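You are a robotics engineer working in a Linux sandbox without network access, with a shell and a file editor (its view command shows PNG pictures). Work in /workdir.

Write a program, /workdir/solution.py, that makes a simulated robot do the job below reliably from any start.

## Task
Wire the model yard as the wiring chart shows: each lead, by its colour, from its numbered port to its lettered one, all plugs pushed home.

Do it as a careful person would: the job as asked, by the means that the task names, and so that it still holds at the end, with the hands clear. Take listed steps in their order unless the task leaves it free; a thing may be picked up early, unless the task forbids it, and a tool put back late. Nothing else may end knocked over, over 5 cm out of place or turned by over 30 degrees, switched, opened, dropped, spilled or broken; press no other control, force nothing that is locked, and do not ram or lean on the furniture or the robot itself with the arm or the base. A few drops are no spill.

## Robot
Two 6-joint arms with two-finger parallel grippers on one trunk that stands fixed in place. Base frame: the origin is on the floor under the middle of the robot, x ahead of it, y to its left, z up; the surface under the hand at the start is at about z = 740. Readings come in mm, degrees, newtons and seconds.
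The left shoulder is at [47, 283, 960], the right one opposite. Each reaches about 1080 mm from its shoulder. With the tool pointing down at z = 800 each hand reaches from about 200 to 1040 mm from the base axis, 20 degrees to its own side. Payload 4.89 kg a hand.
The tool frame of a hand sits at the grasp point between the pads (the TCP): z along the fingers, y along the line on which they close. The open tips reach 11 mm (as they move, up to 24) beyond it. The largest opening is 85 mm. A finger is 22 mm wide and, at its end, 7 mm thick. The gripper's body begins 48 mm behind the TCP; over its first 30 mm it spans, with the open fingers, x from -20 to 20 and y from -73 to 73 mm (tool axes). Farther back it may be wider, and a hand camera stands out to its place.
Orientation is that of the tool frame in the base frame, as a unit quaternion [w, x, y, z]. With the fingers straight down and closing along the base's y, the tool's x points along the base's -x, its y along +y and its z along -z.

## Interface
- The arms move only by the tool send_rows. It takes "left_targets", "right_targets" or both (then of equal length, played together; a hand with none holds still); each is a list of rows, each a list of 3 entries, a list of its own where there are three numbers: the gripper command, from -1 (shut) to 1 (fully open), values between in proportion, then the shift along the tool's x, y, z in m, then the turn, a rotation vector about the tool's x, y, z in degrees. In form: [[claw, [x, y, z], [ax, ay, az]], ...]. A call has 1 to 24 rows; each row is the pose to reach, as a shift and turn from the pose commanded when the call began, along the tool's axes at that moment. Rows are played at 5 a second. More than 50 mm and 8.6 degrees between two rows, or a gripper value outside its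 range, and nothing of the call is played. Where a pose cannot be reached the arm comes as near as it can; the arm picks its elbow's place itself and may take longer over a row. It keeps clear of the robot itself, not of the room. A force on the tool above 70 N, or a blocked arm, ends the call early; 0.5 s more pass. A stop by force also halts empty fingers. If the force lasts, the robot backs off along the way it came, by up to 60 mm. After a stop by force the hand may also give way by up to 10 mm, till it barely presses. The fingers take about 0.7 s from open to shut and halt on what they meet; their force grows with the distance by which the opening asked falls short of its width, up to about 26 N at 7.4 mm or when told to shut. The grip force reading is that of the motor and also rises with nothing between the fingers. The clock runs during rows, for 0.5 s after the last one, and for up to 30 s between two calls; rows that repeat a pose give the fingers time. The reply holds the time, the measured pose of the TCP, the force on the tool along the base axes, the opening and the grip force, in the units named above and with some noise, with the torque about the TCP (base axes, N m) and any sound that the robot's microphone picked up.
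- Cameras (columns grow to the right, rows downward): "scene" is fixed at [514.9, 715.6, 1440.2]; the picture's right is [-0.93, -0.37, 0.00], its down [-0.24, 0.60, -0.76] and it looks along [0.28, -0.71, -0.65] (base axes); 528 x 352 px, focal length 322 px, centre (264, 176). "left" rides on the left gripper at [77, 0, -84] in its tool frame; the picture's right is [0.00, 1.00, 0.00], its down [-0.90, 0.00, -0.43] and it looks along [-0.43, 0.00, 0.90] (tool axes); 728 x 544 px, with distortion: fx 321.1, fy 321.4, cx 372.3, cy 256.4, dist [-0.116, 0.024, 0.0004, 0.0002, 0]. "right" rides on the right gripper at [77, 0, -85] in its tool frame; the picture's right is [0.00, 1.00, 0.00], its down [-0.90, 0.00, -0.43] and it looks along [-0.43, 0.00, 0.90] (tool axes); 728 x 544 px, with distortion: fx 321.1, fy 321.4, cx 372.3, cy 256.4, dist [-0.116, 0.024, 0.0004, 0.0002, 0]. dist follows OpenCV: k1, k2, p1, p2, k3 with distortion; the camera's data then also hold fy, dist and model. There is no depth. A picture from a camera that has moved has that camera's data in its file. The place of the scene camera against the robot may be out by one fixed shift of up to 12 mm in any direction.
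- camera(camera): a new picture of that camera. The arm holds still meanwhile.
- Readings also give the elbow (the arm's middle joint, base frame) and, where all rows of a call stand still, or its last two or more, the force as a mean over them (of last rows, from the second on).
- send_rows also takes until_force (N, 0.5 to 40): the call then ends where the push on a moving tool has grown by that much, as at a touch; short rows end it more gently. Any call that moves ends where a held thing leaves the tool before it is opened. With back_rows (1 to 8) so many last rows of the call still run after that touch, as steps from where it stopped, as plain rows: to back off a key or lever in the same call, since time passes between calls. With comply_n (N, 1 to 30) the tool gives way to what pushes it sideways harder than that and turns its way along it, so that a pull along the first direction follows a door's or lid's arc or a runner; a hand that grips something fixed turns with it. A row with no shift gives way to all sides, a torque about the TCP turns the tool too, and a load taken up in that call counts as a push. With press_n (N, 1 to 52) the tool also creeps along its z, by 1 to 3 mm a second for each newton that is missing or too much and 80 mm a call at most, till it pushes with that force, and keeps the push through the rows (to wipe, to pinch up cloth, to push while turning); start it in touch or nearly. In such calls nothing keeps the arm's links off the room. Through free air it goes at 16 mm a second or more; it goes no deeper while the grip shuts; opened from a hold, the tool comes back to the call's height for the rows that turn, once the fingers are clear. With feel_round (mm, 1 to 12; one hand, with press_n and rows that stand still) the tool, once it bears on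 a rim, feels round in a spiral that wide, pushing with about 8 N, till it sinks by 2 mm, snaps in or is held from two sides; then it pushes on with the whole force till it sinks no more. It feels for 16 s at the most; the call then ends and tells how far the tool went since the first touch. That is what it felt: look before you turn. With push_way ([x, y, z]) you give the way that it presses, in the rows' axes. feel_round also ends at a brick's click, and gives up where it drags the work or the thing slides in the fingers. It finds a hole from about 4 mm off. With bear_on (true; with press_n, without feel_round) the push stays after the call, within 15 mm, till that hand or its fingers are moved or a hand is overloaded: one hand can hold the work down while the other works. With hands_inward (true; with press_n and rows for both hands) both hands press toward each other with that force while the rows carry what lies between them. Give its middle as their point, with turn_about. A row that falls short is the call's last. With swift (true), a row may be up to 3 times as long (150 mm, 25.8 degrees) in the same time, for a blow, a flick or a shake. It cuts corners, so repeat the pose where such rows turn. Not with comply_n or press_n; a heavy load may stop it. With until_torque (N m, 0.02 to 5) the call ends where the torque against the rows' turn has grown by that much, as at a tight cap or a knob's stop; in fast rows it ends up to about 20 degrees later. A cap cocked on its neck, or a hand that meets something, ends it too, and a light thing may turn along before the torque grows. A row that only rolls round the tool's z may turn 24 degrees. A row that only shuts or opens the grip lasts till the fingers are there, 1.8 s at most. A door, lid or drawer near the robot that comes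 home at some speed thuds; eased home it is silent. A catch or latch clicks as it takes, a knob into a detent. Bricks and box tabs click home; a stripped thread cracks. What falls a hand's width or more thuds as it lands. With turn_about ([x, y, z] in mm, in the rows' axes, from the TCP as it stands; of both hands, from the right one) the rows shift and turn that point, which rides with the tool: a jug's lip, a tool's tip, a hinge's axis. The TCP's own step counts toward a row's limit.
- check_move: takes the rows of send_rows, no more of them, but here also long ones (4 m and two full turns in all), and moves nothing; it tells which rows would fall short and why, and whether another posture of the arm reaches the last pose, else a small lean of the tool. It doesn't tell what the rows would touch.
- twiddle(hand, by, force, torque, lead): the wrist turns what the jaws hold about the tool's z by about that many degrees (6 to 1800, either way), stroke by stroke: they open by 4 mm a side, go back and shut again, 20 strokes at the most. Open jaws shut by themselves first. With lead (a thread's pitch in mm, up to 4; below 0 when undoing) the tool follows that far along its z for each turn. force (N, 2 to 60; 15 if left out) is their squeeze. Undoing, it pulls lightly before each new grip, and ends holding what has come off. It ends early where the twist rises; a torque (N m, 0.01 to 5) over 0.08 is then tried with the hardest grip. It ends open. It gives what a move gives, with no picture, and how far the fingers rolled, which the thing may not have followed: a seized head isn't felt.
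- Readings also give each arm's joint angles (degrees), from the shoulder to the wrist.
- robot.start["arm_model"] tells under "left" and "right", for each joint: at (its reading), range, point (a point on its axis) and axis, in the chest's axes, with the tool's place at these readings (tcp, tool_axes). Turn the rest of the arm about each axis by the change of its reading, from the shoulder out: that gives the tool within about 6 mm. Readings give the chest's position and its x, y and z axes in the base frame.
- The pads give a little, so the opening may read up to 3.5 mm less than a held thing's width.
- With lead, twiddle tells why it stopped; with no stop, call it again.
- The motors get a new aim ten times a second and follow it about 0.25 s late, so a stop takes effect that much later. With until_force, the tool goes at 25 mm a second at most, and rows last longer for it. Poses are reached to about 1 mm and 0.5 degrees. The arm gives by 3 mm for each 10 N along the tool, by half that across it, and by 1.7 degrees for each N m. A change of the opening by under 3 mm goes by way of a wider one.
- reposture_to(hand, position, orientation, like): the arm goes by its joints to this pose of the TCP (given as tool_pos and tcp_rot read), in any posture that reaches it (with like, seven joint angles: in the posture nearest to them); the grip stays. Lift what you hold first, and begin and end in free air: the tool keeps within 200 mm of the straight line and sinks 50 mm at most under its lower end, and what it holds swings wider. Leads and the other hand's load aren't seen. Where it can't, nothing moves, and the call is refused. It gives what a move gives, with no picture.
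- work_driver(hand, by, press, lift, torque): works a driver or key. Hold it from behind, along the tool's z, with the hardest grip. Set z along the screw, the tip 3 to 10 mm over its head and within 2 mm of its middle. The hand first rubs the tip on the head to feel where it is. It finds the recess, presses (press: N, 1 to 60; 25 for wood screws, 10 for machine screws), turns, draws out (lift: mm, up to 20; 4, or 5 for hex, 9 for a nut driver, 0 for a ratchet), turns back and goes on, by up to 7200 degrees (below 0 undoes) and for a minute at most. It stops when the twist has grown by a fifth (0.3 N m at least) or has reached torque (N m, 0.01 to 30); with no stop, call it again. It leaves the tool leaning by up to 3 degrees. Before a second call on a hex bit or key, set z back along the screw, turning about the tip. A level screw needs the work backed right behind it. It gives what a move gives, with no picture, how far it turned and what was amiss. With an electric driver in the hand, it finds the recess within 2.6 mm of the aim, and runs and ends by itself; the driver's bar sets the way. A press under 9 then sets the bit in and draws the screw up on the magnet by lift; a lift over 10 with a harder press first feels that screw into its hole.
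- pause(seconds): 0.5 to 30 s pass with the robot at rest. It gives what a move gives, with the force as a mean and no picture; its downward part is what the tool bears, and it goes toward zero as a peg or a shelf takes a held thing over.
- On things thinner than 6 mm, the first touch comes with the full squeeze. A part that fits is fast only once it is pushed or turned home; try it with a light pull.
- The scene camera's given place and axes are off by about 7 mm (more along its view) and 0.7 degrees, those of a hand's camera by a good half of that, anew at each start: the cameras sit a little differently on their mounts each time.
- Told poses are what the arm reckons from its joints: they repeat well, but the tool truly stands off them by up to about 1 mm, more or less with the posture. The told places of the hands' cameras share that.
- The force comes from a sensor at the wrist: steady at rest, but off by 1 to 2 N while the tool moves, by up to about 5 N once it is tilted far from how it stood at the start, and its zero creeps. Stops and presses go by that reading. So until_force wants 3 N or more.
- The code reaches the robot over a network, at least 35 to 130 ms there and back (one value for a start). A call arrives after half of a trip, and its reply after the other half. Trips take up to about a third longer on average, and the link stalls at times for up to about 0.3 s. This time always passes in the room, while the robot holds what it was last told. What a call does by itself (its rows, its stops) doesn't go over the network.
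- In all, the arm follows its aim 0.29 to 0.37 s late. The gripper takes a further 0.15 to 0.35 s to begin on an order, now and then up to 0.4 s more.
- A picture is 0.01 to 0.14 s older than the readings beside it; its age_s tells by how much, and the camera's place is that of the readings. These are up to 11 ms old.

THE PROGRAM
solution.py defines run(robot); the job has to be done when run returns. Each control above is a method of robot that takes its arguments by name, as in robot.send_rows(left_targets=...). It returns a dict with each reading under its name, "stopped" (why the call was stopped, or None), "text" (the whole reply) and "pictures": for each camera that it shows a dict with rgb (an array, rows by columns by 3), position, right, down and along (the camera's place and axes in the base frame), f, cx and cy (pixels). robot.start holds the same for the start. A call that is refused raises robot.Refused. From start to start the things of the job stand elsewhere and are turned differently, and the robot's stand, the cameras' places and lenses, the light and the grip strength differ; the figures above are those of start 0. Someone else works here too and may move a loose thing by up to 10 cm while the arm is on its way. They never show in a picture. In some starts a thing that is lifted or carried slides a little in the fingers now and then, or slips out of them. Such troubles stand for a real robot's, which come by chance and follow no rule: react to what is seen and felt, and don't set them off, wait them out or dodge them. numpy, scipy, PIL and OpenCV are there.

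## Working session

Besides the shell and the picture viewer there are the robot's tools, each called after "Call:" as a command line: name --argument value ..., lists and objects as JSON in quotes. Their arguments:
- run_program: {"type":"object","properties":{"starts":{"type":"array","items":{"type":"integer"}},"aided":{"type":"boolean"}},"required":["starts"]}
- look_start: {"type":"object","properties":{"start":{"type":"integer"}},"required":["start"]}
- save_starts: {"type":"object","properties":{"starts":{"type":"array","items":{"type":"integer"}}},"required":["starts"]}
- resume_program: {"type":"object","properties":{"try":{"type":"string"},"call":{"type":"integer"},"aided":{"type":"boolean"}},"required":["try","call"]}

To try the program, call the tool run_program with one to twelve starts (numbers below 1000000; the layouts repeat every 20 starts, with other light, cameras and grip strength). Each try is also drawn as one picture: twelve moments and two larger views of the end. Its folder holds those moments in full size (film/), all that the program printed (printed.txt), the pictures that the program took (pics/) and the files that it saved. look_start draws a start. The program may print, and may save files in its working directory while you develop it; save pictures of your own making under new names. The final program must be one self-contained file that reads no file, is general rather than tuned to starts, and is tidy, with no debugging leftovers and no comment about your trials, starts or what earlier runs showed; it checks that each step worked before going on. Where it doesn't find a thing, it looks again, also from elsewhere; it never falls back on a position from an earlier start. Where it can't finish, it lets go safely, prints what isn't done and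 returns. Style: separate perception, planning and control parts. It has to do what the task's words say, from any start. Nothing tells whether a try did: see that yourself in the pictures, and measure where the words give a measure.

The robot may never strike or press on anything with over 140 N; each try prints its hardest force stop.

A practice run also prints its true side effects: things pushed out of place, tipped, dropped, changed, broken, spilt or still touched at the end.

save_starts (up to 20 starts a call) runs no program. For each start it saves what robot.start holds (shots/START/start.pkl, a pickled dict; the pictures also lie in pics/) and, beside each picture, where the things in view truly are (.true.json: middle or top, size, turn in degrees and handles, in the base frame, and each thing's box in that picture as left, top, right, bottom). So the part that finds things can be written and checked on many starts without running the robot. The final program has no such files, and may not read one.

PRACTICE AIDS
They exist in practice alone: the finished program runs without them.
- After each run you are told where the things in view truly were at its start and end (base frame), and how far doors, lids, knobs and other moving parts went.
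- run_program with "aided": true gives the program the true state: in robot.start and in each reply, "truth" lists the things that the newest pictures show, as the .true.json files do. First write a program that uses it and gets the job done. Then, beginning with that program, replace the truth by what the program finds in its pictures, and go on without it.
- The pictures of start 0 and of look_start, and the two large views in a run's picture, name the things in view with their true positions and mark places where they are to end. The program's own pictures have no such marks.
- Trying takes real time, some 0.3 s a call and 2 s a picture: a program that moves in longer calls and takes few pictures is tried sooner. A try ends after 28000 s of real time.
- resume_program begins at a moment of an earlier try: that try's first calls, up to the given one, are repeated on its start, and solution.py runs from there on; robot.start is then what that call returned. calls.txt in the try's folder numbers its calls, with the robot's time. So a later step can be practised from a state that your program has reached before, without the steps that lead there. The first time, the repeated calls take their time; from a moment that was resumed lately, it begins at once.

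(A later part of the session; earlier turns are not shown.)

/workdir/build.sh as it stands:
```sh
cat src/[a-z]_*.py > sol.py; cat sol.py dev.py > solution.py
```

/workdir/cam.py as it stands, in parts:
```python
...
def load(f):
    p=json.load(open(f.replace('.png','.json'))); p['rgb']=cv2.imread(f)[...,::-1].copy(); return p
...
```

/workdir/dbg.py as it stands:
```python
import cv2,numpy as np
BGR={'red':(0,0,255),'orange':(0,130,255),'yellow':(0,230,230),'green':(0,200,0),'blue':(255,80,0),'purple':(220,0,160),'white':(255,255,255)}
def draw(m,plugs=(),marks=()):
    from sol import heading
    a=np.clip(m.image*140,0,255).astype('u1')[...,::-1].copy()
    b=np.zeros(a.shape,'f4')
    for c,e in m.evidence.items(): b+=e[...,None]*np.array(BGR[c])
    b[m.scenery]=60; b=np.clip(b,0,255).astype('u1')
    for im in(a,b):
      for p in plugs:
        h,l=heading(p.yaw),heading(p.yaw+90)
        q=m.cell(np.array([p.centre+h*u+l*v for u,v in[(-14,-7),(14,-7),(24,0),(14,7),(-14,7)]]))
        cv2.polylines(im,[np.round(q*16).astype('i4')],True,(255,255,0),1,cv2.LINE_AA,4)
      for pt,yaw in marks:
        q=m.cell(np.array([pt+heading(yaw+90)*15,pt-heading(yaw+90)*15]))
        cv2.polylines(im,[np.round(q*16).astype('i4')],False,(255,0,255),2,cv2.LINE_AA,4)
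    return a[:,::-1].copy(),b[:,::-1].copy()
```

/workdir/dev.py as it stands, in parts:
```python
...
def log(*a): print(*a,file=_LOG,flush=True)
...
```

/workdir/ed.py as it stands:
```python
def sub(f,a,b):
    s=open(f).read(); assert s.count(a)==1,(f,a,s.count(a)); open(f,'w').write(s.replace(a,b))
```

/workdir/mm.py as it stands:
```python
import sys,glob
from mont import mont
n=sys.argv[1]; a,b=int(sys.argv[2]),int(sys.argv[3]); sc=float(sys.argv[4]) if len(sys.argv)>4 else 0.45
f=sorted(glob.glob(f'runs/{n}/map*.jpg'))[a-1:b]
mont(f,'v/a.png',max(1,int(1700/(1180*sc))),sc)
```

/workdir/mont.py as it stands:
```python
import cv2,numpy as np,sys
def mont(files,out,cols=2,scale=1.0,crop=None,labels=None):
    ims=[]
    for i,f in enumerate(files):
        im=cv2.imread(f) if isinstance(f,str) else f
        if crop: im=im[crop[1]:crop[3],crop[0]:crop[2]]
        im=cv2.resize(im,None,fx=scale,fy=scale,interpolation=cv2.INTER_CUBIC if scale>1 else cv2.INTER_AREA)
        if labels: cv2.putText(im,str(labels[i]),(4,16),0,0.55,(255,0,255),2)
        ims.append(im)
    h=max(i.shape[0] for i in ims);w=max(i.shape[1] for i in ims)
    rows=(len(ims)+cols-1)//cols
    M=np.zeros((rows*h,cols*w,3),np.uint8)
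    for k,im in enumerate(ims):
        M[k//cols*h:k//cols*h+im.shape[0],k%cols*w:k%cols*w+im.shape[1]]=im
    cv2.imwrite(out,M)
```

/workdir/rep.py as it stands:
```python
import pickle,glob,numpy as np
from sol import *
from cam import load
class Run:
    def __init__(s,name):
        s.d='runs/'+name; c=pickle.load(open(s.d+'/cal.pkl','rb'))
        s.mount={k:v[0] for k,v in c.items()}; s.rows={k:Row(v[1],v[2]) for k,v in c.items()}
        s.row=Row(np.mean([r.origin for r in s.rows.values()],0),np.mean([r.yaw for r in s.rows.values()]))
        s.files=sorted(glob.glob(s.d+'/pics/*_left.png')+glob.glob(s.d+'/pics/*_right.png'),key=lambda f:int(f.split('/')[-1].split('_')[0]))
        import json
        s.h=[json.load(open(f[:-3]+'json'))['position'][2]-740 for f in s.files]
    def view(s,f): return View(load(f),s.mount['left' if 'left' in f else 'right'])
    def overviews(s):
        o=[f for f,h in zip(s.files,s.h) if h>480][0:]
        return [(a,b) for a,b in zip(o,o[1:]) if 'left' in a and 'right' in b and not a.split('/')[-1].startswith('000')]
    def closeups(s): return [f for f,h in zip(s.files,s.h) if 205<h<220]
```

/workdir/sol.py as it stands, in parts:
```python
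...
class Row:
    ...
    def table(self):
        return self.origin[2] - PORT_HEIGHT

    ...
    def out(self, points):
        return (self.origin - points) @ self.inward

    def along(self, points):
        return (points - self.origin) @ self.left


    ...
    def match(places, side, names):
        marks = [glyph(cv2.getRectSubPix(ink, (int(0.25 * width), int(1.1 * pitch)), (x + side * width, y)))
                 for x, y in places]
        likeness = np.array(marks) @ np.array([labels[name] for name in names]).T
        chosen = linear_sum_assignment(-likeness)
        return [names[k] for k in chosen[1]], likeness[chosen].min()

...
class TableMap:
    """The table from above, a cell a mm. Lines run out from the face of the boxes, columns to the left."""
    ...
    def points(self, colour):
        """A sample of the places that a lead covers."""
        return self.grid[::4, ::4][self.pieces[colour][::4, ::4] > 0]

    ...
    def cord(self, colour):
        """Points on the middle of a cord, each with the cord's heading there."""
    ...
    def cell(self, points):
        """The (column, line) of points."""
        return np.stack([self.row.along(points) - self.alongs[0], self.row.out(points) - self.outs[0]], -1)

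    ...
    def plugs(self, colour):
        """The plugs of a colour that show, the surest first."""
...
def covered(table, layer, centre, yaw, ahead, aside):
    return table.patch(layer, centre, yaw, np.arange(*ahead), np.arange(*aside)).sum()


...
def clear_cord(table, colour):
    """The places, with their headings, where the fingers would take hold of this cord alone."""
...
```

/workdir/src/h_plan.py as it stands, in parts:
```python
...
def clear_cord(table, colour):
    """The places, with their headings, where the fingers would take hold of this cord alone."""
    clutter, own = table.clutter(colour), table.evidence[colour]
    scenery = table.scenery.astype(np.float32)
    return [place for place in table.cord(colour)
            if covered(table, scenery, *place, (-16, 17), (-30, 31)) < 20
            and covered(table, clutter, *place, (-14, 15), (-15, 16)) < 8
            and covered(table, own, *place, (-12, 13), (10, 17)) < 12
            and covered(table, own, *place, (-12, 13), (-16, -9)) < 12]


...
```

```bash
cd /workdir && cat > t7.py <<'E'
from rep import *
from dbg import draw
from mont import mont
r=Run('010_start127'); ov=r.overviews(); print(len(ov))
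ims=[]
for k in (15,16,17):
    a,b=ov[k]; m=TableMap([r.view(a),r.view(b)],r.row)
    pl=clear_cord(m,'yellow'); own=m.evidence['yellow']
    mass=[covered(m,own,*p,(-20,21),(-10,11)) for p in pl]
    allm=[covered(m,own,*p,(-20,21),(-10,11)) for p in m.cord('yellow')]
    print(k,np.median(allm).round(),[(round(r.row.out(p[0])),round(r.row.along(p[0])),round(float(x/np.median(allm)),1)) for p,x in zip(pl,mass)])
    c=m.cell(m.points('yellow').mean(0)).astype(int); x=1180-c[0]
    im=draw(m,m.plugs('yellow'),pl)[1]; ims.append(im[max(c[1]-130,0):c[1]+130,x-150:x+150])
mont(ims,'v/a.png',3,1.6)
E
python t7.py
```

```text
21
15 220.0 [(281, -277, 1.7), (285, -276, 1.7), (289, -274, 1.7), (293, -273, 1.7), (327, -251, 1.0), (330, -248, 1.0), (333, -272, 1.1), (333, -245, 1.0), (337, -243, 1.0), (338, -272, 1.1), (340, -240, 1.0), (342, -272, 1.1), (343, -238, 1.0), (346, -272, 1.1), (346, -235, 1.0), (350, -233, 1.0), (350, -272, 1.1), (353, -231, 1.0), (355, -272, 1.0), (356, -229, 1.0), (359, -272, 1.0), (360, -227, 1.0), (364, -271, 1.0), (364, -225, 1.0), (367, -223, 1.0), (368, -270, 1.0), (371, -221, 1.0), (372, -269, 1.0), (375, -219, 1.0), (376, -268, 1.0), (378, -217, 1.0), (380, -267, 1.0), (382, -216, 1.0), (384, -265, 1.0), (385, -214, 1.0), (388, -264, 1.0), (389, -212, 1.0), (392, -262, 1.0), (393, -211, 1.0), (395, -261, 1.0), (396, -209, 1.0), (399, -259, 1.0), (400, -208, 1.0), (403, -257, 0.9), (406, -256, 1.0), (407, -207, 1.0), (410, -254, 1.0), (412, -207, 1.0), (414, -253, 1.0), (416, -208, 1.0), (417, -251, 1.0), (420, -209, 1.1), (421, -249, 1.0), (424, -212, 1.1), (424, -247, 1.0), (427, -244, 1.0), (427, -214, 1.1), (429, -240, 1.1), (429, -218, 1.1), (431, -237, 1.1), (431, -222, 1.1), (432, -233, 1.1), (432, -229, 1.1)]
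16 226.0 [(219, -308, 1.1), (220, -312, 1.1), (219, -304, 1.1), (220, -299, 1.1), (221, -316, 1.1), (221, -295, 1.1), (222, -292, 1.1), (224, -320, 1.1), (224, -288, 1.0), (226, -322, 1.1), (225, -284, 1.0), (227, -280, 1.0), (230, -325, 1.1), (229, -276, 1.0), (231, -272, 1.0), (234, -326, 1.1), (233, -268, 1.0), (235, -264, 1.0), (237, -327, 1.1), (237, -260, 1.0), (239, -256, 0.9), (241, -327, 1.1), (241, -252, 0.9), (244, -248, 1.0), (245, -326, 1.1), (246, -245, 1.0), (248, -241, 1.0), (248, -325, 1.1), (251, -238, 1.0), (252, -323, 1.1), (254, -234, 1.0), (255, -320, 1.0), (256, -231, 1.0), (258, -317, 1.0), (259, -228, 1.0), (261, -314, 1.0), (263, -310, 1.0), (264, -306, 1.0), (266, -302, 1.0), (267, -298, 1.0), (268, -294, 1.0), (269, -290, 1.0), (271, -286, 1.0), (272, -282, 1.0), (273, -278, 0.9), (274, -274, 0.9), (275, -270, 0.9), (276, -266, 0.9), (277, -262, 0.9), (278, -258, 0.9), (279, -253, 0.9), (279, -249, 0.9), (280, -245, 0.9), (280, -240, 0.9), (287, -194, 1.4), (288, -190, 1.4), (291, -184, 1.4), (293, -180, 1.4), (295, -177, 1.4), (297, -173, 1.4)]
17 221.0 [(318, -150, 1.1), (317, -145, 1.1), (317, -140, 1.1), (319, -153, 1.1), (318, -136, 1.1), (320, -157, 1.1), (319, -132, 1.0), (320, -128, 1.0), (321, -124, 1.0), (323, -161, 1.1), (322, -120, 1.0), (323, -116, 1.0), (324, -112, 1.0), (325, -107, 1.0), (326, -164, 1.1), (326, -103, 1.0), (327, -99, 1.0), (328, -95, 1.0), (330, -166, 1.1), (329, -91, 1.0), (330, -87, 1.0), (331, -83, 1.0), (332, -79, 1.0), (333, -168, 1.1), (334, -75, 1.0), (336, -71, 1.0), (337, -168, 1.1), (338, -67, 1.0), (340, -64, 1.0), (341, -168, 1.1), (342, -60, 1.0), (343, -57, 1.0), (345, -53, 1.0), (345, -167, 1.1), (347, -49, 1.0), (348, -45, 1.0), (350, -41, 1.0), (349, -166, 1.1), (351, -37, 1.0), (353, -33, 1.0),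 (353, -163, 1.1), (354, -29, 1.0), (356, -25, 1.0), (356, -161, 1.1), (357, -21, 0.9), (358, -158, 1.1), (361, -154, 1.0), (363, -150, 1.0), (364, -146, 1.0), (365, -142, 1.0), (366, -138, 1.0), (367, -134, 1.0), (368, -130, 1.0), (369, -126, 1.0), (370, -121, 1.0), (370, -117, 1.0), (371, -113, 1.0), (372, -108, 1.0), (372, -104, 1.0), (373, -76, 1.0), (372, -71, 1.0), (372, -66, 1.0), (372, -61, 1.0), (373, -100, 1.0), (373, -95, 1.0), (373, -90, 1.0), (373, -85, 1.0), (373, -80, 1.0), (373, -56, 1.0), (373, -51, 1.0), (374, -45, 1.0), (374, -40, 1.0), (375, -36, 1.0), (375, -31, 1.0), (376, -27, 0.9)]
```

View /workdir/v/a.png

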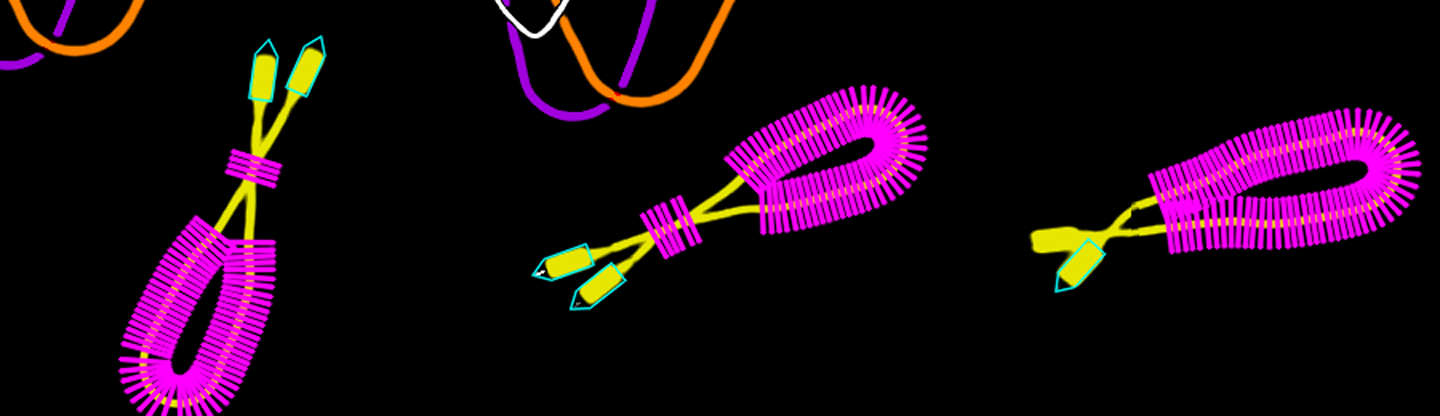

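```bash
cd /workdir && cp -r src old/src_lift2 && python - <<'E'
from ed import sub
sub('src/h_plan.py','''    """The places, with their headings, where the fingers would take hold of this cord alone."""
    clutter, own = table.clutter(colour), table.evidence[colour]
    scenery = table.scenery.astype(np.float32)
    return [place for place in table.cord(colour)
            if covered(table, scenery, *place, (-16, 17), (-30, 31)) < 20
''','''    """The places, with their headings, where the fingers would take hold of one strand of this cord alone."""
    clutter, own = table.clutter(colour), table.evidence[colour]
    scenery, places = table.scenery.astype(np.float32), table.cord(colour)
    thicknesses = [covered(table, own, *place, (-20, 21), (-10, 11)) for place in places]
    return [place for place, thickness in zip(places, thicknesses)
            if thickness < 1.25 * np.median(thicknesses)
            and covered(table, scenery, *place, (-16, 17), (-30, 31)) < 20
''')
E
sh build.sh && python t7.py | cut -c1-200
cat > ends.py <<'E'
import sys,glob
from mont import mont
import cv2,numpy as np
from rep import *
ims=[];labs=[]
for d in sorted(glob.glob(f'runs/{sys.argv[1]}_start*')):
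    r=Run(d[5:]); im=cv2.imread(d+'/film.png')
    ims.append(im[600:1000,690:1230]); labs.append(d[5:])
mont(ims,'v/a.png',3,1.0,labels=labs)
E
ls runs/010_start122/film; python ends.py 010
```

```text
21
15 220.0 [(327, -251, 1.0), (330, -248, 1.0), (333, -272, 1.1), (333, -245, 1.0), (337, -243, 1.0), (338, -272, 1.1), (340, -240, 1.0), (342, -272, 1.1), (343, -238, 1.0), (346, -272, 1.1), (346, -235
16 226.0 [(219, -308, 1.1), (220, -312, 1.1), (219, -304, 1.1), (220, -299, 1.1), (221, -316, 1.1), (221, -295, 1.1), (222, -292, 1.1), (224, -320, 1.1), (224, -288, 1.0), (226, -322, 1.1), (225, -284
17 221.0 [(318, -150, 1.1), (317, -145, 1.1), (317, -140, 1.1), (319, -153, 1.1), (318, -136, 1.1), (320, -157, 1.1), (319, -132, 1.0), (320, -128, 1.0), (321, -124, 1.0), (323, -161, 1.1), (322, -120
00_0s.png
01_37s.png
02_62s.png
03_100s.png
04_152s.png
05_219s.png
06_272s.png
07_378s.png
08_522s.png
09_683s.png
10_759s.png
11_881s.png
```

View /workdir/v/a.png

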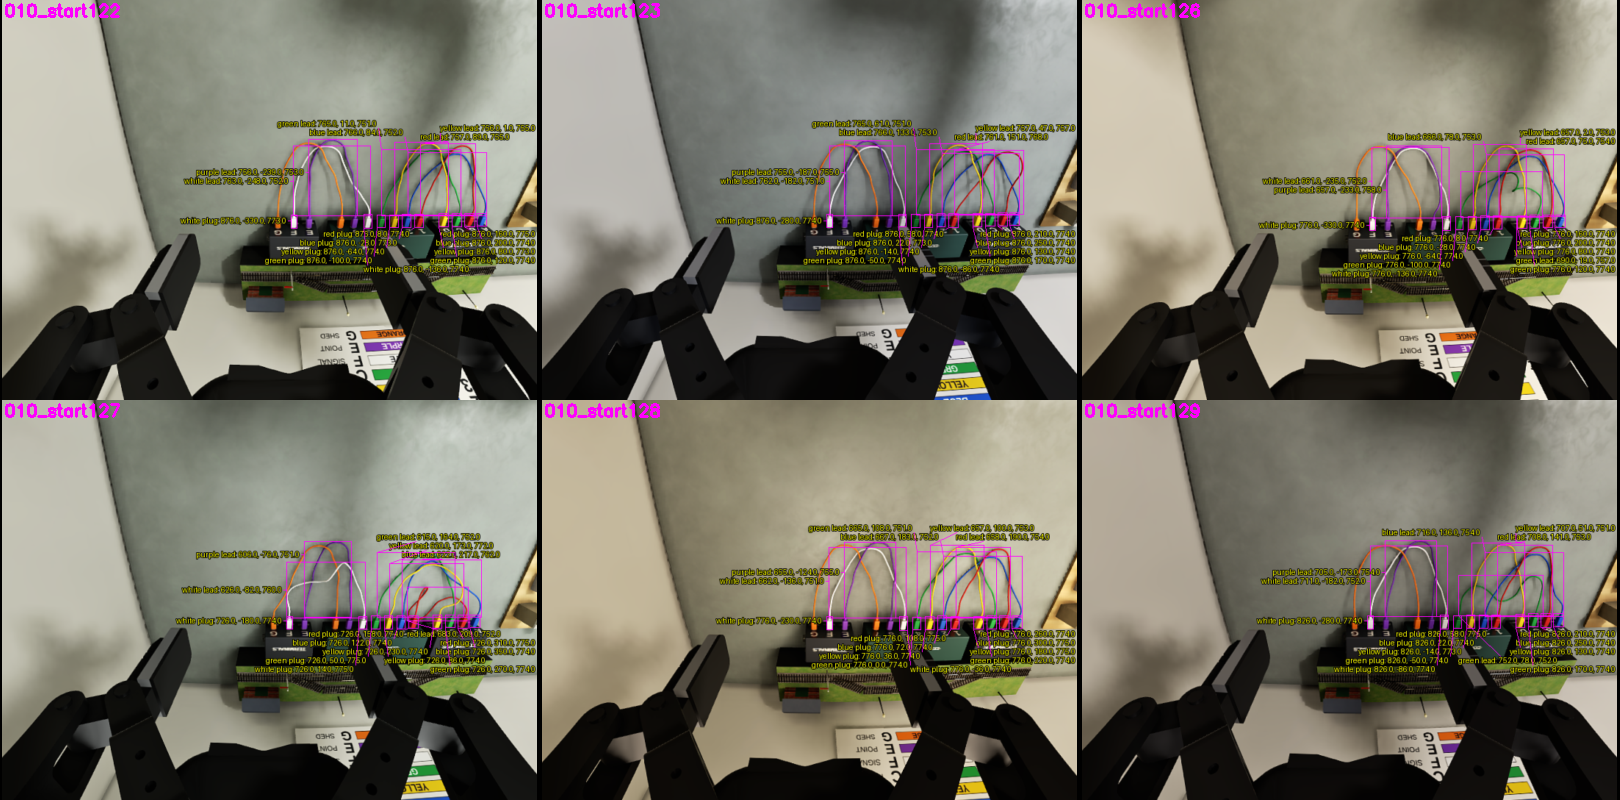

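Call:
run_program --starts '[130,131,132,134,135,136,138,139]'

```text
start 130: the program ran to its end; ended at 925 s after 487 calls; force stops 0; side effects: none; picture: runs/011_start130/film.png
truly, at the start (base frame, mm): red lead middle [492.0, -237.0, 744.0]; red plug middle [597.0, -189.0, 747.0], turned -89.0 degrees; red plug middle [631.0, -238.0, 747.0], turned -85.0 degrees; blue lead middle [443.0, 209.0, 743.0]; blue plug middle [565.0, 246.0, 747.0], turned -85.0 degrees; blue plug middle [570.0, 192.0, 747.0], turned -85.0 degrees; yellow lead middle [524.0, -452.0, 743.0]; yellow plug middle [631.0, -381.0, 747.0], turned -68.0 degrees; yellow plug middle [651.0, -431.0, 747.0], turned -68.0 degrees; green lead middle [493.0, 45.0, 743.0]; green plug middle [620.0, 25.0, 747.0], turned -111.0 degrees; green plug middle [601.0, -26.0, 747.0], turned -111.0 degrees; white lead middle [492.0, -273.0, 743.0]; white plug middle [620.0, -284.0, 747.0], turned -99.0 degrees; white plug middle [606.0, -331.0, 747.0], turned -106.0 degrees; purple lead middle [556.0, 140.0, 743.0]
truly, at the end (base frame, mm): red lead middle [608.0, 89.0, 753.0]; red plug middle [726.0, 160.0, 775.0], turned -90.0 degrees; red plug middle [726.0, 8.0, 774.0], turned -90.0 degrees; blue lead middle [615.0, 82.0, 757.0]; blue plug middle [726.0, 200.0, 774.0], turned -90.0 degrees; blue plug middle [726.0, -28.0, 774.0], turned -90.0 degrees; yellow lead middle [606.0, 13.0, 755.0]; yellow plug middle [726.0, 80.0, 774.0], turned -89.0 degrees; yellow plug middle [726.0, -64.0, 774.0], turned -90.0 degrees; green lead middle [615.0, 12.0, 752.0]; green plug middle [726.0, 120.0, 774.0], turned -90.0 degrees; green plug middle [726.0, -100.0, 774.0],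 turned -90.0 degrees; white lead middle [611.0, -235.0, 752.0]; white plug middle [726.0, -136.0, 774.0], turned -90.0 degrees; white plug middle [726.0, -330.0, 774.0], turned -90.0 degrees; purple lead middle [605.0, -234.0, 754.0]
the orange plug is hemmed in
all leads are wired

start 131: the program ran to its end; ended at 1452 s after 718 calls; force stops 0; side effects: none; picture: runs/011_start131/film.png
truly, at the start (base frame, mm): red lead middle [618.0, -110.0, 743.0]; red plug middle [742.0, -137.0, 747.0], turned -110.0 degrees; red plug middle [722.0, -186.0, 747.0], turned -116.0 degrees; blue lead middle [677.0, 318.0, 743.0]; blue plug middle [800.0, 353.0, 747.0], turned -86.0 degrees; blue plug middle [804.0, 299.0, 747.0], turned -86.0 degrees; yellow lead middle [680.0, -316.0, 743.0]; yellow plug middle [799.0, -367.0, 747.0], turned -126.0 degrees; yellow plug middle [767.0, -411.0, 747.0], turned -124.0 degrees; green lead middle [668.0, 83.0, 743.0]; green plug middle [797.0, 79.0, 747.0], turned -104.0 degrees; green plug middle [784.0, 27.0, 747.0], turned -104.0 degrees; white lead middle [617.0, -284.0, 744.0]; white plug middle [735.0, -241.0, 747.0], turned -86.0 degrees; white plug middle [748.0, -296.0, 747.0], turned -85.0 degrees; purple lead middle [629.0, 194.0, 743.0]
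truly, at the end (base frame, mm): red lead middle [736.0, 100.0, 773.0]; red plug middle [826.0, 210.0, 774.0], turned -88.0 degrees; red plug middle [826.0, 58.0, 774.0], turned 75.0 degrees; blue lead middle [718.0, 123.0, 762.0]; blue plug middle [826.0, 250.0, 774.0], turned 90.0 degrees; blue plug middle [826.0, 22.0, 774.0], turned -90.0 degrees; yellow lead middle [707.0, 57.0, 753.0]; yellow plug middle [826.0, 130.0, 774.0], turned -90.0 degrees; yellow plug middle [826.0, -14.0, 774.0], turned -90.0 degrees; green lead middle [714.0, 63.0, 755.0]; green plug middle [826.0, 170.0, 774.0], turned -90.0 degrees; green plug middle [826.0, -50.0, 775.0], turned -90.0 degrees; white lead middle [715.0, -168.0, 752.0]; white plug middle [826.0, -86.0, 774.0], turned -90.0 degrees; white plug middle [826.0, -280.0, 774.0], turned -169.0 degrees; purple lead middle [704.0, -185.0, 756.0]
the plug doesn't go into port 1
the plug doesn't go into port 1
the plug doesn't go into port B
all leads are wired

start 132: the program ran to its end; ended at 835 s after 431 calls; force stops 0; side effects: none; picture: runs/011_start132/film.png
truly, at the start (base frame, mm): red lead middle [579.0, -28.0, 744.0]; red plug middle [706.0, -15.0, 747.0], turned -98.0 degrees; red plug middle [698.0, -68.0, 747.0], turned -98.0 degrees; blue lead middle [602.0, 402.0, 743.0]; blue plug middle [730.0, 393.0, 747.0], turned -106.0 degrees; blue plug middle [714.0, 341.0, 747.0], turned -106.0 degrees; yellow lead middle [599.0, -327.0, 743.0]; yellow plug middle [715.0, -273.0, 747.0], turned -77.0 degrees; yellow plug middle [727.0, -326.0, 747.0], turned -77.0 degrees; green lead middle [569.0, 122.0, 743.0]; green plug middle [686.0, 174.0, 747.0], turned -78.0 degrees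; green plug middle [697.0, 121.0, 747.0], turned -78.0 degrees; white lead middle [499.0, -96.0, 743.0]; white plug middle [621.0, -56.0, 747.0], turned -84.0 degrees; white plug middle [627.0, -109.0, 747.0], turned -84.0 degrees; purple lead middle [545.0, 252.0, 743.0]
truly, at the end (base frame, mm): red lead middle [659.0, 241.0, 752.0]; red plug middle [776.0, 310.0, 774.0], turned -89.0 degrees; red plug middle [776.0, 158.0, 775.0], turned -90.0 degrees; blue lead middle [665.0, 230.0, 758.0]; blue plug middle [776.0, 350.0, 774.0], turned -54.0 degrees; blue plug middle [776.0, 122.0, 774.0], turned -90.0 degrees; yellow lead middle [662.0, 135.0, 770.0]; yellow plug middle [776.0, 230.0, 774.0], turned 90.0 degrees; yellow plug middle [776.0, 86.0, 774.0], turned -90.0 degrees; green lead middle [665.0, 157.0, 752.0]; green plug middle [776.0, 270.0, 774.0], turned -90.0 degrees; green plug middle [776.0, 50.0, 774.0], turned -90.0 degrees; white lead middle [684.0, -86.0, 760.0]; white plug middle [776.0, 14.0, 774.0], turned -90.0 degrees; white plug middle [776.0, -180.0, 774.0], turned -90.0 degrees; purple lead middle [655.0, -78.0, 753.0]
all leads are wired

start 134: the program ran to its end; ended at 979 s after 519 calls; force stops 0; side effects: none; picture: runs/011_start134/film.png
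truly, at the start (base frame, mm): red lead middle [573.0, -27.0, 743.0]; red plug middle [712.0, -6.0, 747.0], turned -95.0 degrees; red plug middle [683.0, -58.0, 747.0], turned -86.0 degrees; blue lead middle [647.0, 392.0, 743.0]; blue plug middle [765.0, 442.0, 747.0], turned -79.0 degrees; blue plug middle [776.0, 389.0, 747.0], turned -79.0 degrees; yellow lead middle [697.0, -263.0, 743.0]; yellow plug middle [825.0, -252.0, 747.0], turned -97.0 degrees; yellow plug middle [818.0, -305.0, 747.0], turned -97.0 degrees; green lead middle [642.0, 216.0, 743.0]; green plug middle [764.0, 179.0, 747.0], turned -116.0 degrees; green plug middle [740.0, 131.0, 747.0], turned -120.0 degrees; white lead middle [597.0, -104.0, 743.0]; white plug middle [722.0, -130.0, 747.0], turned -113.0 degrees; white plug middle [701.0, -179.0, 747.0], turned -114.0 degrees; purple lead middle [623.0, 309.0, 743.0]
truly, at the end (base frame, mm): red lead middle [706.0, 236.0, 757.0]; red plug middle [826.0, 310.0, 775.0], turned -90.0 degrees; red plug middle [826.0, 158.0, 774.0], turned -90.0 degrees; blue lead middle [716.0, 231.0, 754.0]; blue plug middle [826.0, 350.0, 774.0], turned 120.0 degrees; blue plug middle [826.0, 122.0, 774.0], turned -90.0 degrees; yellow lead middle [707.0, 151.0, 755.0]; yellow plug middle [826.0, 230.0, 774.0], turned -91.0 degrees; yellow plug middle [826.0, 86.0, 775.0], turned -90.0 degrees; green lead middle [715.0, 158.0, 752.0]; green plug middle [826.0, 270.0, 774.0], turned -90.0 degrees; green plug middle [826.0, 50.0, 774.0], turned -90.0 degrees; white lead middle [712.0, -94.0, 755.0]; white plug middle [826.0, 14.0, 774.0], turned -90.0 degrees; white plug middle [826.0, -180.0, 775.0], turned -90.0 degrees; purple lead middle [714.0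, -107.0, 771.0]
all leads are wired

start 135: the program ran to its end; ended at 1011 s after 535 calls; force stops 0; side effects: none; picture: runs/011_start135/film.png
truly, at the start (base frame, mm): red lead middle [667.0, -110.0, 743.0]; red plug middle [779.0, -45.0, 747.0], turned -70.0 degrees; red plug middle [793.0, -97.0, 747.0], turned -74.0 degrees; blue lead middle [633.0, 334.0, 743.0]; blue plug middle [742.0, 401.0, 747.0], turned -71.0 degrees; blue plug middle [760.0, 350.0, 747.0], turned -71.0 degrees; yellow lead middle [799.0, -375.0, 743.0]; yellow plug middle [889.0, -282.0, 747.0], turned -56.0 degrees; yellow plug middle [919.0, -327.0, 747.0], turned -56.0 degrees; green lead middle [678.0, 177.0, 743.0]; green plug middle [805.0, 194.0, 747.0], turned -95.0 degrees; green plug middle [801.0, 140.0, 747.0], turned -95.0 degrees; white lead middle [630.0, -211.0, 743.0]; white plug middle [743.0, -161.0, 747.0], turned -75.0 degrees; white plug middle [760.0, -203.0, 747.0], turned -85.0 degrees; purple lead middle [692.0, 264.0, 743.0]
truly, at the end (base frame, mm): red lead middle [757.0, 239.0, 755.0]; red plug middle [876.0, 310.0, 775.0], turned -90.0 degrees; red plug middle [876.0, 158.0, 774.0], turned -89.0 degrees; blue lead middle [766.0, 234.0, 753.0]; blue plug middle [876.0, 350.0, 774.0], turned -90.0 degrees; blue plug middle [876.0, 122.0, 774.0], turned -90.0 degrees; yellow lead middle [759.0, 140.0, 759.0]; yellow plug middle [876.0, 230.0, 775.0], turned 0.0 degrees; yellow plug middle [876.0, 86.0, 774.0], turned -90.0 degrees; green lead middle [764.0, 162.0, 751.0]; green plug middle [876.0, 270.0, 774.0], turned -90.0 degrees; green plug middle [876.0, 50.0, 774.0], turned -90.0 degrees; white lead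 middle [762.0, -88.0, 752.0]; white plug middle [876.0, 14.0, 775.0], turned -90.0 degrees; white plug middle [876.0, -180.0, 774.0], turned -90.0 degrees; purple lead middle [755.0, -73.0, 755.0]
the orange plug is hemmed in
all leads are wired

start 136: the program ran to its end; ended at 866 s after 470 calls; force stops 0; side effects: none; picture: runs/011_start136/film.png
truly, at the start (base frame, mm): red lead middle [496.0, -167.0, 743.0]; red plug middle [610.0, -105.0, 747.0], turned -78.0 degrees; red plug middle [621.0, -159.0, 747.0], turned -75.0 degrees; blue lead middle [533.0, 304.0, 743.0]; blue plug middle [657.0, 336.0, 747.0], turned -88.0 degrees; blue plug middle [659.0, 282.0, 747.0], turned -88.0 degrees; yellow lead middle [480.0, -344.0, 743.0]; yellow plug middle [582.0, -267.0, 747.0], turned -65.0 degrees; yellow plug middle [605.0, -316.0, 747.0], turned -65.0 degrees; green lead middle [575.0, 87.0, 743.0]; green plug middle [702.0, 69.0, 747.0], turned -110.0 degrees; green plug middle [684.0, 18.0, 747.0], turned -112.0 degrees; white lead middle [568.0, -245.0, 743.0]; white plug middle [694.0, -205.0, 747.0], turned -92.0 degrees; white plug middle [691.0, -259.0, 747.0], turned -92.0 degrees; purple lead middle [510.0, 179.0, 743.0]
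truly, at the end (base frame, mm): red lead middle [608.0, 139.0, 752.0]; red plug middle [726.0, 210.0, 774.0], turned -90.0 degrees; red plug middle [726.0, 58.0, 774.0], turned -90.0 degrees; blue lead middle [619.0, 125.0, 766.0]; blue plug middle [726.0, 250.0, 774.0], turned 90.0 degrees; blue plug middle [726.0, 22.0, 774.0], turned -90.0 degrees; yellow lead middle [606.0, 63.0, 755.0]; yellow plug middle [726.0, 130.0, 774.0], turned -90.0 degrees; yellow plug middle [726.0, -14.0, 774.0], turned -90.0 degrees; green lead middle [615.0, 58.0, 751.0]; green plug middle [726.0, 170.0, 774.0], turned -90.0 degrees; green plug middle [726.0, -50.0, 774.0], turned -90.0 degrees; white lead middle [612.0, -195.0, 753.0]; white plug middle [726.0, -86.0, 774.0], turned -90.0 degrees; white plug middle [726.0, -280.0, 774.0], turned -90.0 degrees; purple lead middle [606.0, -192.0, 755.0]
all leads are wired

start 138: the program ran to its end; ended at 1275 s after 657 calls; force stops 0; side effects: none; picture: runs/011_start138/film.png
truly, at the start (base frame, mm): red lead middle [558.0, -95.0, 743.0]; red plug middle [654.0, -10.0, 747.0], turned -61.0 degrees; red plug middle [680.0, -57.0, 747.0], turned -62.0 degrees; blue lead middle [596.0, 425.0, 743.0]; blue plug middle [725.0, 413.0, 747.0], turned -111.0 degrees; blue plug middle [705.0, 362.0, 747.0], turned -111.0 degrees; yellow lead middle [511.0, -266.0, 743.0]; yellow plug middle [637.0, -240.0, 747.0], turned -90.0 degrees; yellow plug middle [637.0, -294.0, 747.0], turned -90.0 degrees; green lead middle [608.0, 151.0, 743.0]; green plug middle [735.0, 179.0, 747.0], turned -93.0 degrees; green plug middle [733.0, 125.0, 747.0], turned -92.0 degrees; white lead middle [625.0, -111.0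, 743.0]; white plug middle [744.0, -63.0, 747.0], turned -79.0 degrees; white plug middle [754.0, -116.0, 747.0], turned -79.0 degrees; purple lead middle [512.0, 230.0, 743.0]
truly, at the end (base frame, mm): red lead middle [658.0, 240.0, 754.0]; red plug middle [776.0, 310.0, 775.0], turned -91.0 degrees; red plug middle [776.0, 158.0, 774.0], turned -90.0 degrees; blue lead middle [669.0, 225.0, 765.0]; blue plug middle [776.0, 350.0, 774.0], turned 90.0 degrees; blue plug middle [776.0, 122.0, 774.0], turned -90.0 degrees; yellow lead middle [658.0, 150.0, 751.0]; yellow plug middle [776.0, 230.0, 775.0], turned -89.0 degrees; yellow plug middle [776.0, 86.0, 774.0], turned -90.0 degrees; green lead middle [668.0, 174.0, 754.0]; green plug middle [776.0, 270.0, 774.0], turned -90.0 degrees; green plug middle [776.0, 50.0, 774.0], turned 134.0 degrees; white lead middle [661.0, -86.0, 757.0]; white plug middle [776.0, 14.0, 774.0], turned -90.0 degrees; white plug middle [776.0, -180.0, 775.0], turned -90.0 degrees; purple lead middle [688.0, -39.0, 756.0]
the plug doesn't go into port 4
the plug doesn't go into port 4
all leads are wired

start 139: the program ran to its end; ended at 918 s after 480 calls; force stops 0; side effects: none; picture: runs/011_start139/film.png
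truly, at the start (base frame, mm): red lead middle [507.0, -53.0, 745.0]; red plug middle [636.0, -42.0, 747.0], turned -95.0 degrees; red plug middle [628.0, -95.0, 747.0], turned -97.0 degrees; blue lead middle [459.0, 424.0, 743.0]; blue plug middle [580.0, 383.0, 747.0], turned -121.0 degrees; blue plug middle [553.0, 336.0, 747.0], turned -121.0 degrees; yellow lead middle [554.0, -339.0, 743.0]; yellow plug middle [674.0, -293.0, 747.0], turned -81.0 degrees; yellow plug middle [683.0, -346.0, 747.0], turned -81.0 degrees; green lead middle [534.0, 129.0, 743.0]; green plug middle [653.0, 178.0, 747.0], turned -80.0 degrees; green plug middle [663.0, 125.0, 747.0], turned -80.0 degrees; white lead middle [579.0, -95.0, 743.0]; white plug middle [706.0, -109.0, 747.0], turned -108.0 degrees; white plug middle [689.0, -160.0, 747.0], turned -108.0 degrees; purple lead middle [481.0, 206.0, 743.0]
truly, at the end (base frame, mm): red lead middle [607.0, 238.0, 753.0]; red plug middle [726.0, 310.0, 774.0], turned -90.0 degrees; red plug middle [726.0, 158.0, 774.0], turned -90.0 degrees; blue lead middle [616.0, 235.0, 751.0]; blue plug middle [726.0, 350.0, 774.0], turned -90.0 degrees; blue plug middle [726.0, 122.0, 774.0], turned -90.0 degrees; yellow lead middle [607.0, 165.0, 753.0]; yellow plug middle [726.0, 230.0, 774.0], turned -90.0 degrees; yellow plug middle [726.0, 86.0, 774.0], turned -90.0 degrees; green lead middle [615.0, 156.0, 753.0]; green plug middle [726.0, 270.0, 775.0], turned -90.0 degrees; green plug middle [726.0, 50.0, 774.0], turned -90.0 degrees; white lead middle [611.0, -87.0, 752.0]; white plug middle [726.0, 14.0, 774.0], turned -89.0 degrees; white plug middle [726.0, -180.0, 774.0], turned -90.0 degrees; purple lead middle [606.0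, -92.0, 755.0]
all leads are wired
```

```bash
cd /workdir; for k in 131 138; do echo == $k; grep -E "STEP|SETBACK|pop" runs/011_start$k/log.txt | cut -c6-75 | paste - -; done; python mm.py 011_start131 9 24 0.33
```

```text
== 131
1 L red plug (121,-131) y-22 c1.2 -> (425,215) (425,-209) b0.34	2 R white plug (96,-246) y6 c1.8 -> (350,185) (350,-239) b0.32
3 R orange plug (51,28) y2 c2.5 -> (320,-95) (320,329) b0.55	4 R orange plug (307,-74) y-86 c0.4 -> (319,-154) G
5 R orange plug (326,-131) y124 c0.0 -> 7	6 L purple plug (92,207) y-4 c2.3 -> (320,305) (320,-119)
7 L green plug (60,76) y-16 c3.0 -> (410,365) (410,-59)	8 L red plug (424,-208) y-88 c4.2 -> (455,275) (455,-149) b0.25
9 L blue plug (40,349) y6 c0.1 -> (265,337) 2	10 L blue plug (250,274) y116 c0.0 -> A
11 L red plug (458,-130) y-80 c0.7 -> (260,327) 1	CK the plug doesn't go into port 1
12 L red plug (464,-132) y-34 c0.2 -> (260,327) 1	CK the plug doesn't go into port 1
13 L white plug (350,-238) y-84 c3.5 -> (395,215) (395,-209)	14 L yellow plug (224,-80) y-54 c0.2 -> (264,350) 3
15 L yellow plug (261,338) y114 c0.0 -> D	16 R white plug (402,188) y94 c0.0 -> (314,-300) 5
17 R white plug (318,-289) y-94 c0.0 -> F	18 L green plug (385,331) y60 c0.2 -> (260,1) C
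19 R green plug (261,-3) y-100 c0.0 -> 4	20 R purple plug (323,-107) y-108 c0.0 -> (314,74) E
21 R purple plug (304,70) y128 c0.0 -> 6	22 R red CORD (494,-109) y-33 c9.0 -> (325,75) (189,-9)
23 L red plug (157,-18) y-54 c0.5 -> (314,-4) B	CK the plug doesn't go into port B
24 L red plug (318,117) y10 c0.0 -> (314,-4) B	25 L red plug (274,12) y-76 c0.0 -> 1 b0.60
== 138
1 R orange plug (63,-1) y10 c1.2 -> (440,-215) (440,209) b0.22	2 L white plug (40,-166) y12 c1.8 -> (395,275) (395,-149) b0.28
3 L green plug (61,73) y-4 c2.6 -> (320,305) (320,-119) b0.41	4 R orange plug (440,208) y88 c0.4 -> (319,-224) 7
5 R orange plug (315,-220) y-114 c0.0 -> G	6 L red plug (146,-36) y-32 c1.6 -> (455,215) (455,-209)
7 R green plug (319,-116) y-88 c4.4 -> (320,-25) (320,-449)	8 R yellow plug (160,-290) y-0 c3.4 -> (440,-425) (440,-1) b0.52
9 L purple CORD (211,151) y-176 c3.2 -> (275,275) (220,223)	10 L purple plug (141,176) y-26 c0.1 -> (290,100) E
11 R purple plug (304,90) y124 c0.0 -> 6	12 L yellow plug (437,-407) y-90 c0.0 -> (314,300) 3
13 L yellow plug (308,289) y120 c0.0 -> D	14 L green plug (319,-450) y-86 c0.0 -> (314,264) 4
CK the plug doesn't go into port 4	15 L green plug (317,-446) y-88 c0.0 -> (314,264) 4
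CK the plug doesn't go into port 4	16 L green plug (325,-16) y84 c0.0 -> (314,-44) C
17 L green plug (236,-3) y-56 c0.0 -> 4	18 L red plug (456,-205) y-92 c0.0 -> (314,-4) B
19 L red plug (300,34) y-122 c0.0 -> 1	20 L blue plug (88,314) y-20 c0.0 -> (314,336) 2
21 L blue plug (278,257) y126 c0.0 -> A	22 R white plug (397,-142) y-80 c0.0 -> (314,34) F
23 L white plug (311,27) y126 c0.0 -> 5	
```

View /workdir/v/a.png

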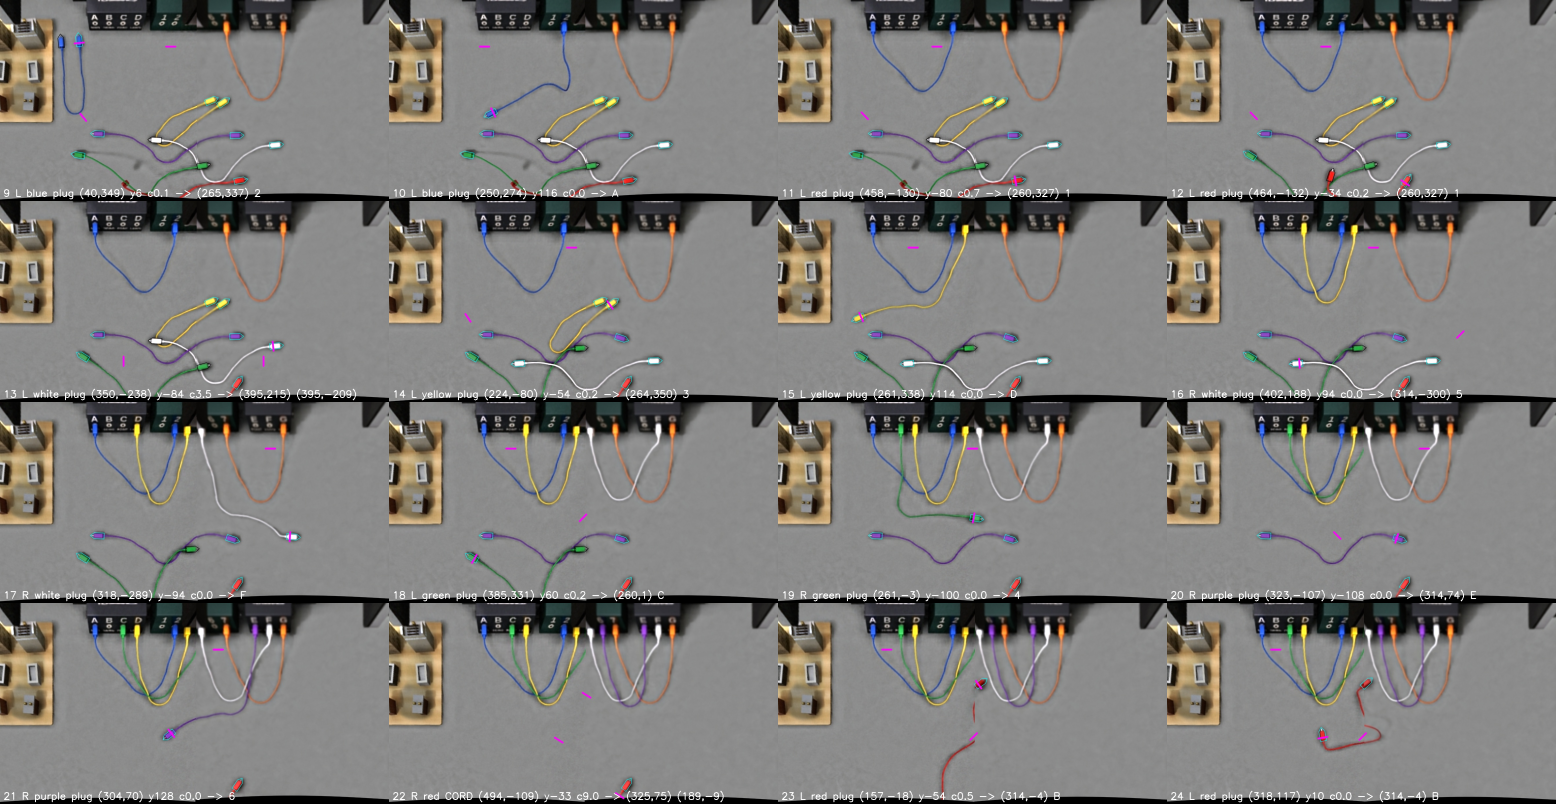

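```bash
cd /workdir && cat > fails.py <<'E'
import glob,re,sys,pickle
import numpy as np
for f in sorted(glob.glob('runs/0[01][0-9]_start*/log.txt')):
    if int(f[5:8])<7: continue
    try: c=pickle.load(open(f[:-7]+'cal.pkl','rb'))
    except: continue
    T=open(f).read().split('STEP ')[1:]
    for s in T:
        L=s.splitlines()
        rows=[]
        for l in L[1:]:
            m=re.match(r"\s+(\d+) (left|right) [\d.]+ \[(.*?)\] F \[(.*?)\] w ([\d.]+) (\w+)(.*)",l)
            if m and (m[6]=='TOUCH' or 'snap' in m[7]):
                p=np.array(eval(m[3])); o=c[m[2]][1]
                if p[0]>o[0]-45: rows.append((round(p[0]-o[0]+19.8,1),round(p[2]-o[2]-22.8,1),float(m[5]),'S' if 'snap' in m[7] else ''))
            if rows and rows[-1][3]: break
        if len(rows)>1 or "doesn't go" in s: print(f[5:-8],L[0][:60],'|',' '.join(f'{a:+.0f}@{b:+.0f}{d}' for a,b,w,d in rows),'w',rows[0][2] if rows else '', 'FAIL' if "doesn't go" in s else '')
E
python fails.py
```

```text
007_start65 41 PlugIn right orange (128,-66) yaw -56 -> G | +0@+1 +0@+2 -6@-4 -1@+3 -6@-6 -6@+9 w 13.9 FAIL
008_start81 15 L green plug (269,41) y-176 c0.0 -> 4 | -2@+2 -2@+2 -6@-3 -6@+5 -6@-6 -6@+9 w 14.0 FAIL
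009_start100 7 R white plug (400,-428) y-68 c0.1 -> (336,5) F | -1@+3 -2@+3 -4@-3 -2@+4 -4@-7 -4@+8 w 14.0 FAIL
009_start120 18 R white plug (250,-293) y-165 c0.0 -> F | -4@+2 +1@+2S w 14.1 
010_start126 11 R yellow plug (6,-360) y-24 c0.1 -> (336,271) 3 | -8@-0 +1@+2S w 14.1 
010_start127 19 L yellow plug (429,135) y120 c0.0 -> (314,-84) D | -3@+1 -3@+2 -7@-3 -7@+5 -7@-7 -7@+9 w 14.0 FAIL
011_start131 11 L red plug (458,-130) y-80 c0.7 -> (260,327) 1 | -5@+0 -2@+2 -6@-3 -6@+5 -6@-7 -7@+9 w 14.0 FAIL
011_start131 12 L red plug (464,-132) y-34 c0.2 -> (260,327) 1 | -5@+1 -2@+4 -5@-3 -2@+4 -5@-6 -5@+9 w 14.0 FAIL
011_start131 23 L red plug (157,-18) y-54 c0.5 -> (314,-4) B | -3@+0 -1@+4 -4@-3 -1@+4 -4@-7 -4@+9 w 14.0 FAIL
011_start135 8 R white plug (327,-225) y-92 c0.0 -> (314,34) F | -7@+1 +2@+1S w 14.0 
011_start138 14 L green plug (319,-450) y-86 c0.0 -> (314,264) 4 | +1@+1 -0@+2 -5@-3 -5@+6 -6@-6 -6@+9 w 14.0 FAIL
011_start138 15 L green plug (317,-446) y-88 c0.0 -> (314,264) 4 | -3@+3 -0@+3 -5@-4 -4@+4 -5@-7 -5@+9 w 14.0 FAIL
```

```bash
cd /workdir && cat ex.py | head -30; sed -n '/STEP 14/,/STEP 16/p' runs/011_start138/log.txt | cut -c1-110 | sed -n '1,4p;28,42p'; sed -n '325,345p' runs/011_start138/calls.txt | cut -c1-120; cat > t8.py <<'E'
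from rep import *
from mont import mont
ims=[];labs=[]
for n,steps in (('011_start138',(12,14,15,16,17)),('011_start131',(11,12,23,24)),('010_start127',(19,20)),('009_start100',(7,))):
    r=Run(n); ov=r.overviews(); cl=r.closeups()
    for s in steps:
        k=r.files.index(ov[s-1][1]); f=r.files[k+1]
        im=cv2.imread(f); ims.append(im[50:230,280:460]); labs.append(f'{n[-3:]}/{s}')
mont(ims,'v/a.png',6,1.5,labels=labs)
E
python t8.py
```

```text
import pickle,time
def show(a,tag=''):
    l=a.reply;h=a.side
    print(tag,h,'t',l['t'],l[h+'_tool_pos'],'aim',a.aim[0].round(1),'F',l[h+'_ft_force'],'M',l[h+'_moment'],'w',l[h+'_width'],l['stopped'],[x for x in l['text'].split('\n') if 'sound' in x or 'heard' in x],flush=True)
def aim_camera(target,distance,yaw,lean,roll):
    R=tool_rotation(yaw,lean,roll)
    d=R@unit([-0.35,0,0.94])
    return target-d*distance-R@np.array([77,0,-84.]),R
def survey(robot,sides=('left','right')):
    arms={s:Arm(robot,s) for s in('left','right')}
    for a in arms.values(): a.move([500,a.sign*230,1000],tool_rotation(0,15),rest=1)
    row=find_row([a.look() for a in arms.values()]); print(row)
    arms['right'].move([450,-400,1020],tool_rotation())
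    for a in [arms[s] for s in sides]:
        pics=[]
        for along,dist,yaw,lean,roll in [(130,300,0,15,0),(130,250,-40,28,0),(160,230,0,30,20),(150,250,35,28,0),(100,230,0,30,-20),(60,250,0,42,0)]:
            p,R=aim_camera(row.point(0,a.sign*along,30),dist,a.sign*yaw,lean,a.sign*roll)
            a.move(p,R,rest=2); pics.append(a.look().picture)
        a.mount,a.row,mis=calibrate(pics,row); print(a.side,a.mount.round(2),a.row,mis)
        a.move([450,a.sign*400,1020],tool_rotation())
    return arms

LEAN=10
def tcp_for(centre,yaw): return np.array(centre,float)-heading(yaw)*5.8+UP*21.5
def truth(a,name):
    r=a.robot.camera(camera='scene')
    return [t for t in r['truth'] if t['name']==name]
def grab(a,centre,yaw,w=26):
    p=tcp_for(centre,yaw);R=tool_rotation(yaw,LEAN);a.opening=w
    a.move(p+UP*60,R,rest=1);a.look();a.move(p,R,speed=80,rest=1);show(a,'down');a.look();a.grip(0);show(a,'grip')
STEP 14 L green plug (319,-450) y-86 c0.0 -> (314,264) 4
   304 left 605.5 [471.5, -402.9, 769.4] F [0.2, -0.1, -0.2] w 14.0 None []
   305 left 611.0 [477.8, 14.0, 1214.6] F [-0.3, -0.3, -1.4] w 14.0 None []
   306 left 612.1 [477.4, 14.4, 1254.4] F [0.2, -0.2, -1.7] w 14.0 None []
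   330 left 658.7 [764.9, 49.1, 805.0] F [-3.7, -0.2, -0.4] w 14.0 TOUCH []
   331 left 660.3 [740.9, 49.6, 805.2] F [-0.1, -0.1, -0.9] w 14.0 None []
SETBACK the plug doesn't go into port 4
   332 left 665.8 [476.9, 314.7, 1247.8] F [-0.6, -0.7, -1.1] w 14.0 None []
   333 left 671.3 [448.6, -194.4, 978.6] F [-0.1, -0.3, -1.0] w 14.0 None []
   334 left 674.0 [471.9, -400.0, 813.7] F [-0.3, -0.3, -0.7] w 14.0 None []
   335 left 676.9 [471.9, -399.8, 769.3] F [-0.4, -0.2, 2.4] w 14.0 None []
STEP 15 L green plug (317,-446) y-88 c0.0 -> (314,264) 4
   347 left 700.6 [473.2, -399.5, 769.2] F [-0.1, -0.7, -0.6] w 14.0 None []
   348 left 706.1 [471.7, 40.7, 1212.9] F [-0.2, -0.5, -1.5] w 14.0 None []
   349 left 707.2 [470.7, 40.9, 1255.3] F [-0.4, -0.6, -1.5] w 14.0 None []
   350 left 711.2 [477.3, 313.6, 1254.5] F [-0.3, -0.9, -1.4] w 14.0 None []
   351 left 716.7 [740.6, 49.7, 840.0] F [-0.5, -0.8, -0.6] w 14.0 None []
   352 left 718.6 [755.5, 49.6, 795.5] F [-0.5, -0.8, -0.8] w 14.0 None []
   353 left 719.7 [755.6, 49.6, 795.6] F [-0.5, -1.0, -0.7] w 14.0 None []
325 649.7 s send_rows
326 652.1 s send_rows
327 654.1 s send_rows
328 655.2 s pause
329 656.3 s send_rows
330 658.7 s send_rows
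331 660.3 s send_rows
332 665.8 s send_rows
333 671.3 s send_rows
334 674.0 s send_rows
335 676.9 s send_rows
336 678.5 s send_rows
337 680.0 s send_rows
338 684.6 s send_rows
339 686.7 s send_rows
340 686.8 s camera
341 686.9 s camera
342 690.6 s send_rows
343 695.2 s send_rows
344 695.3 s camera
345 697.3 s send_rows
```

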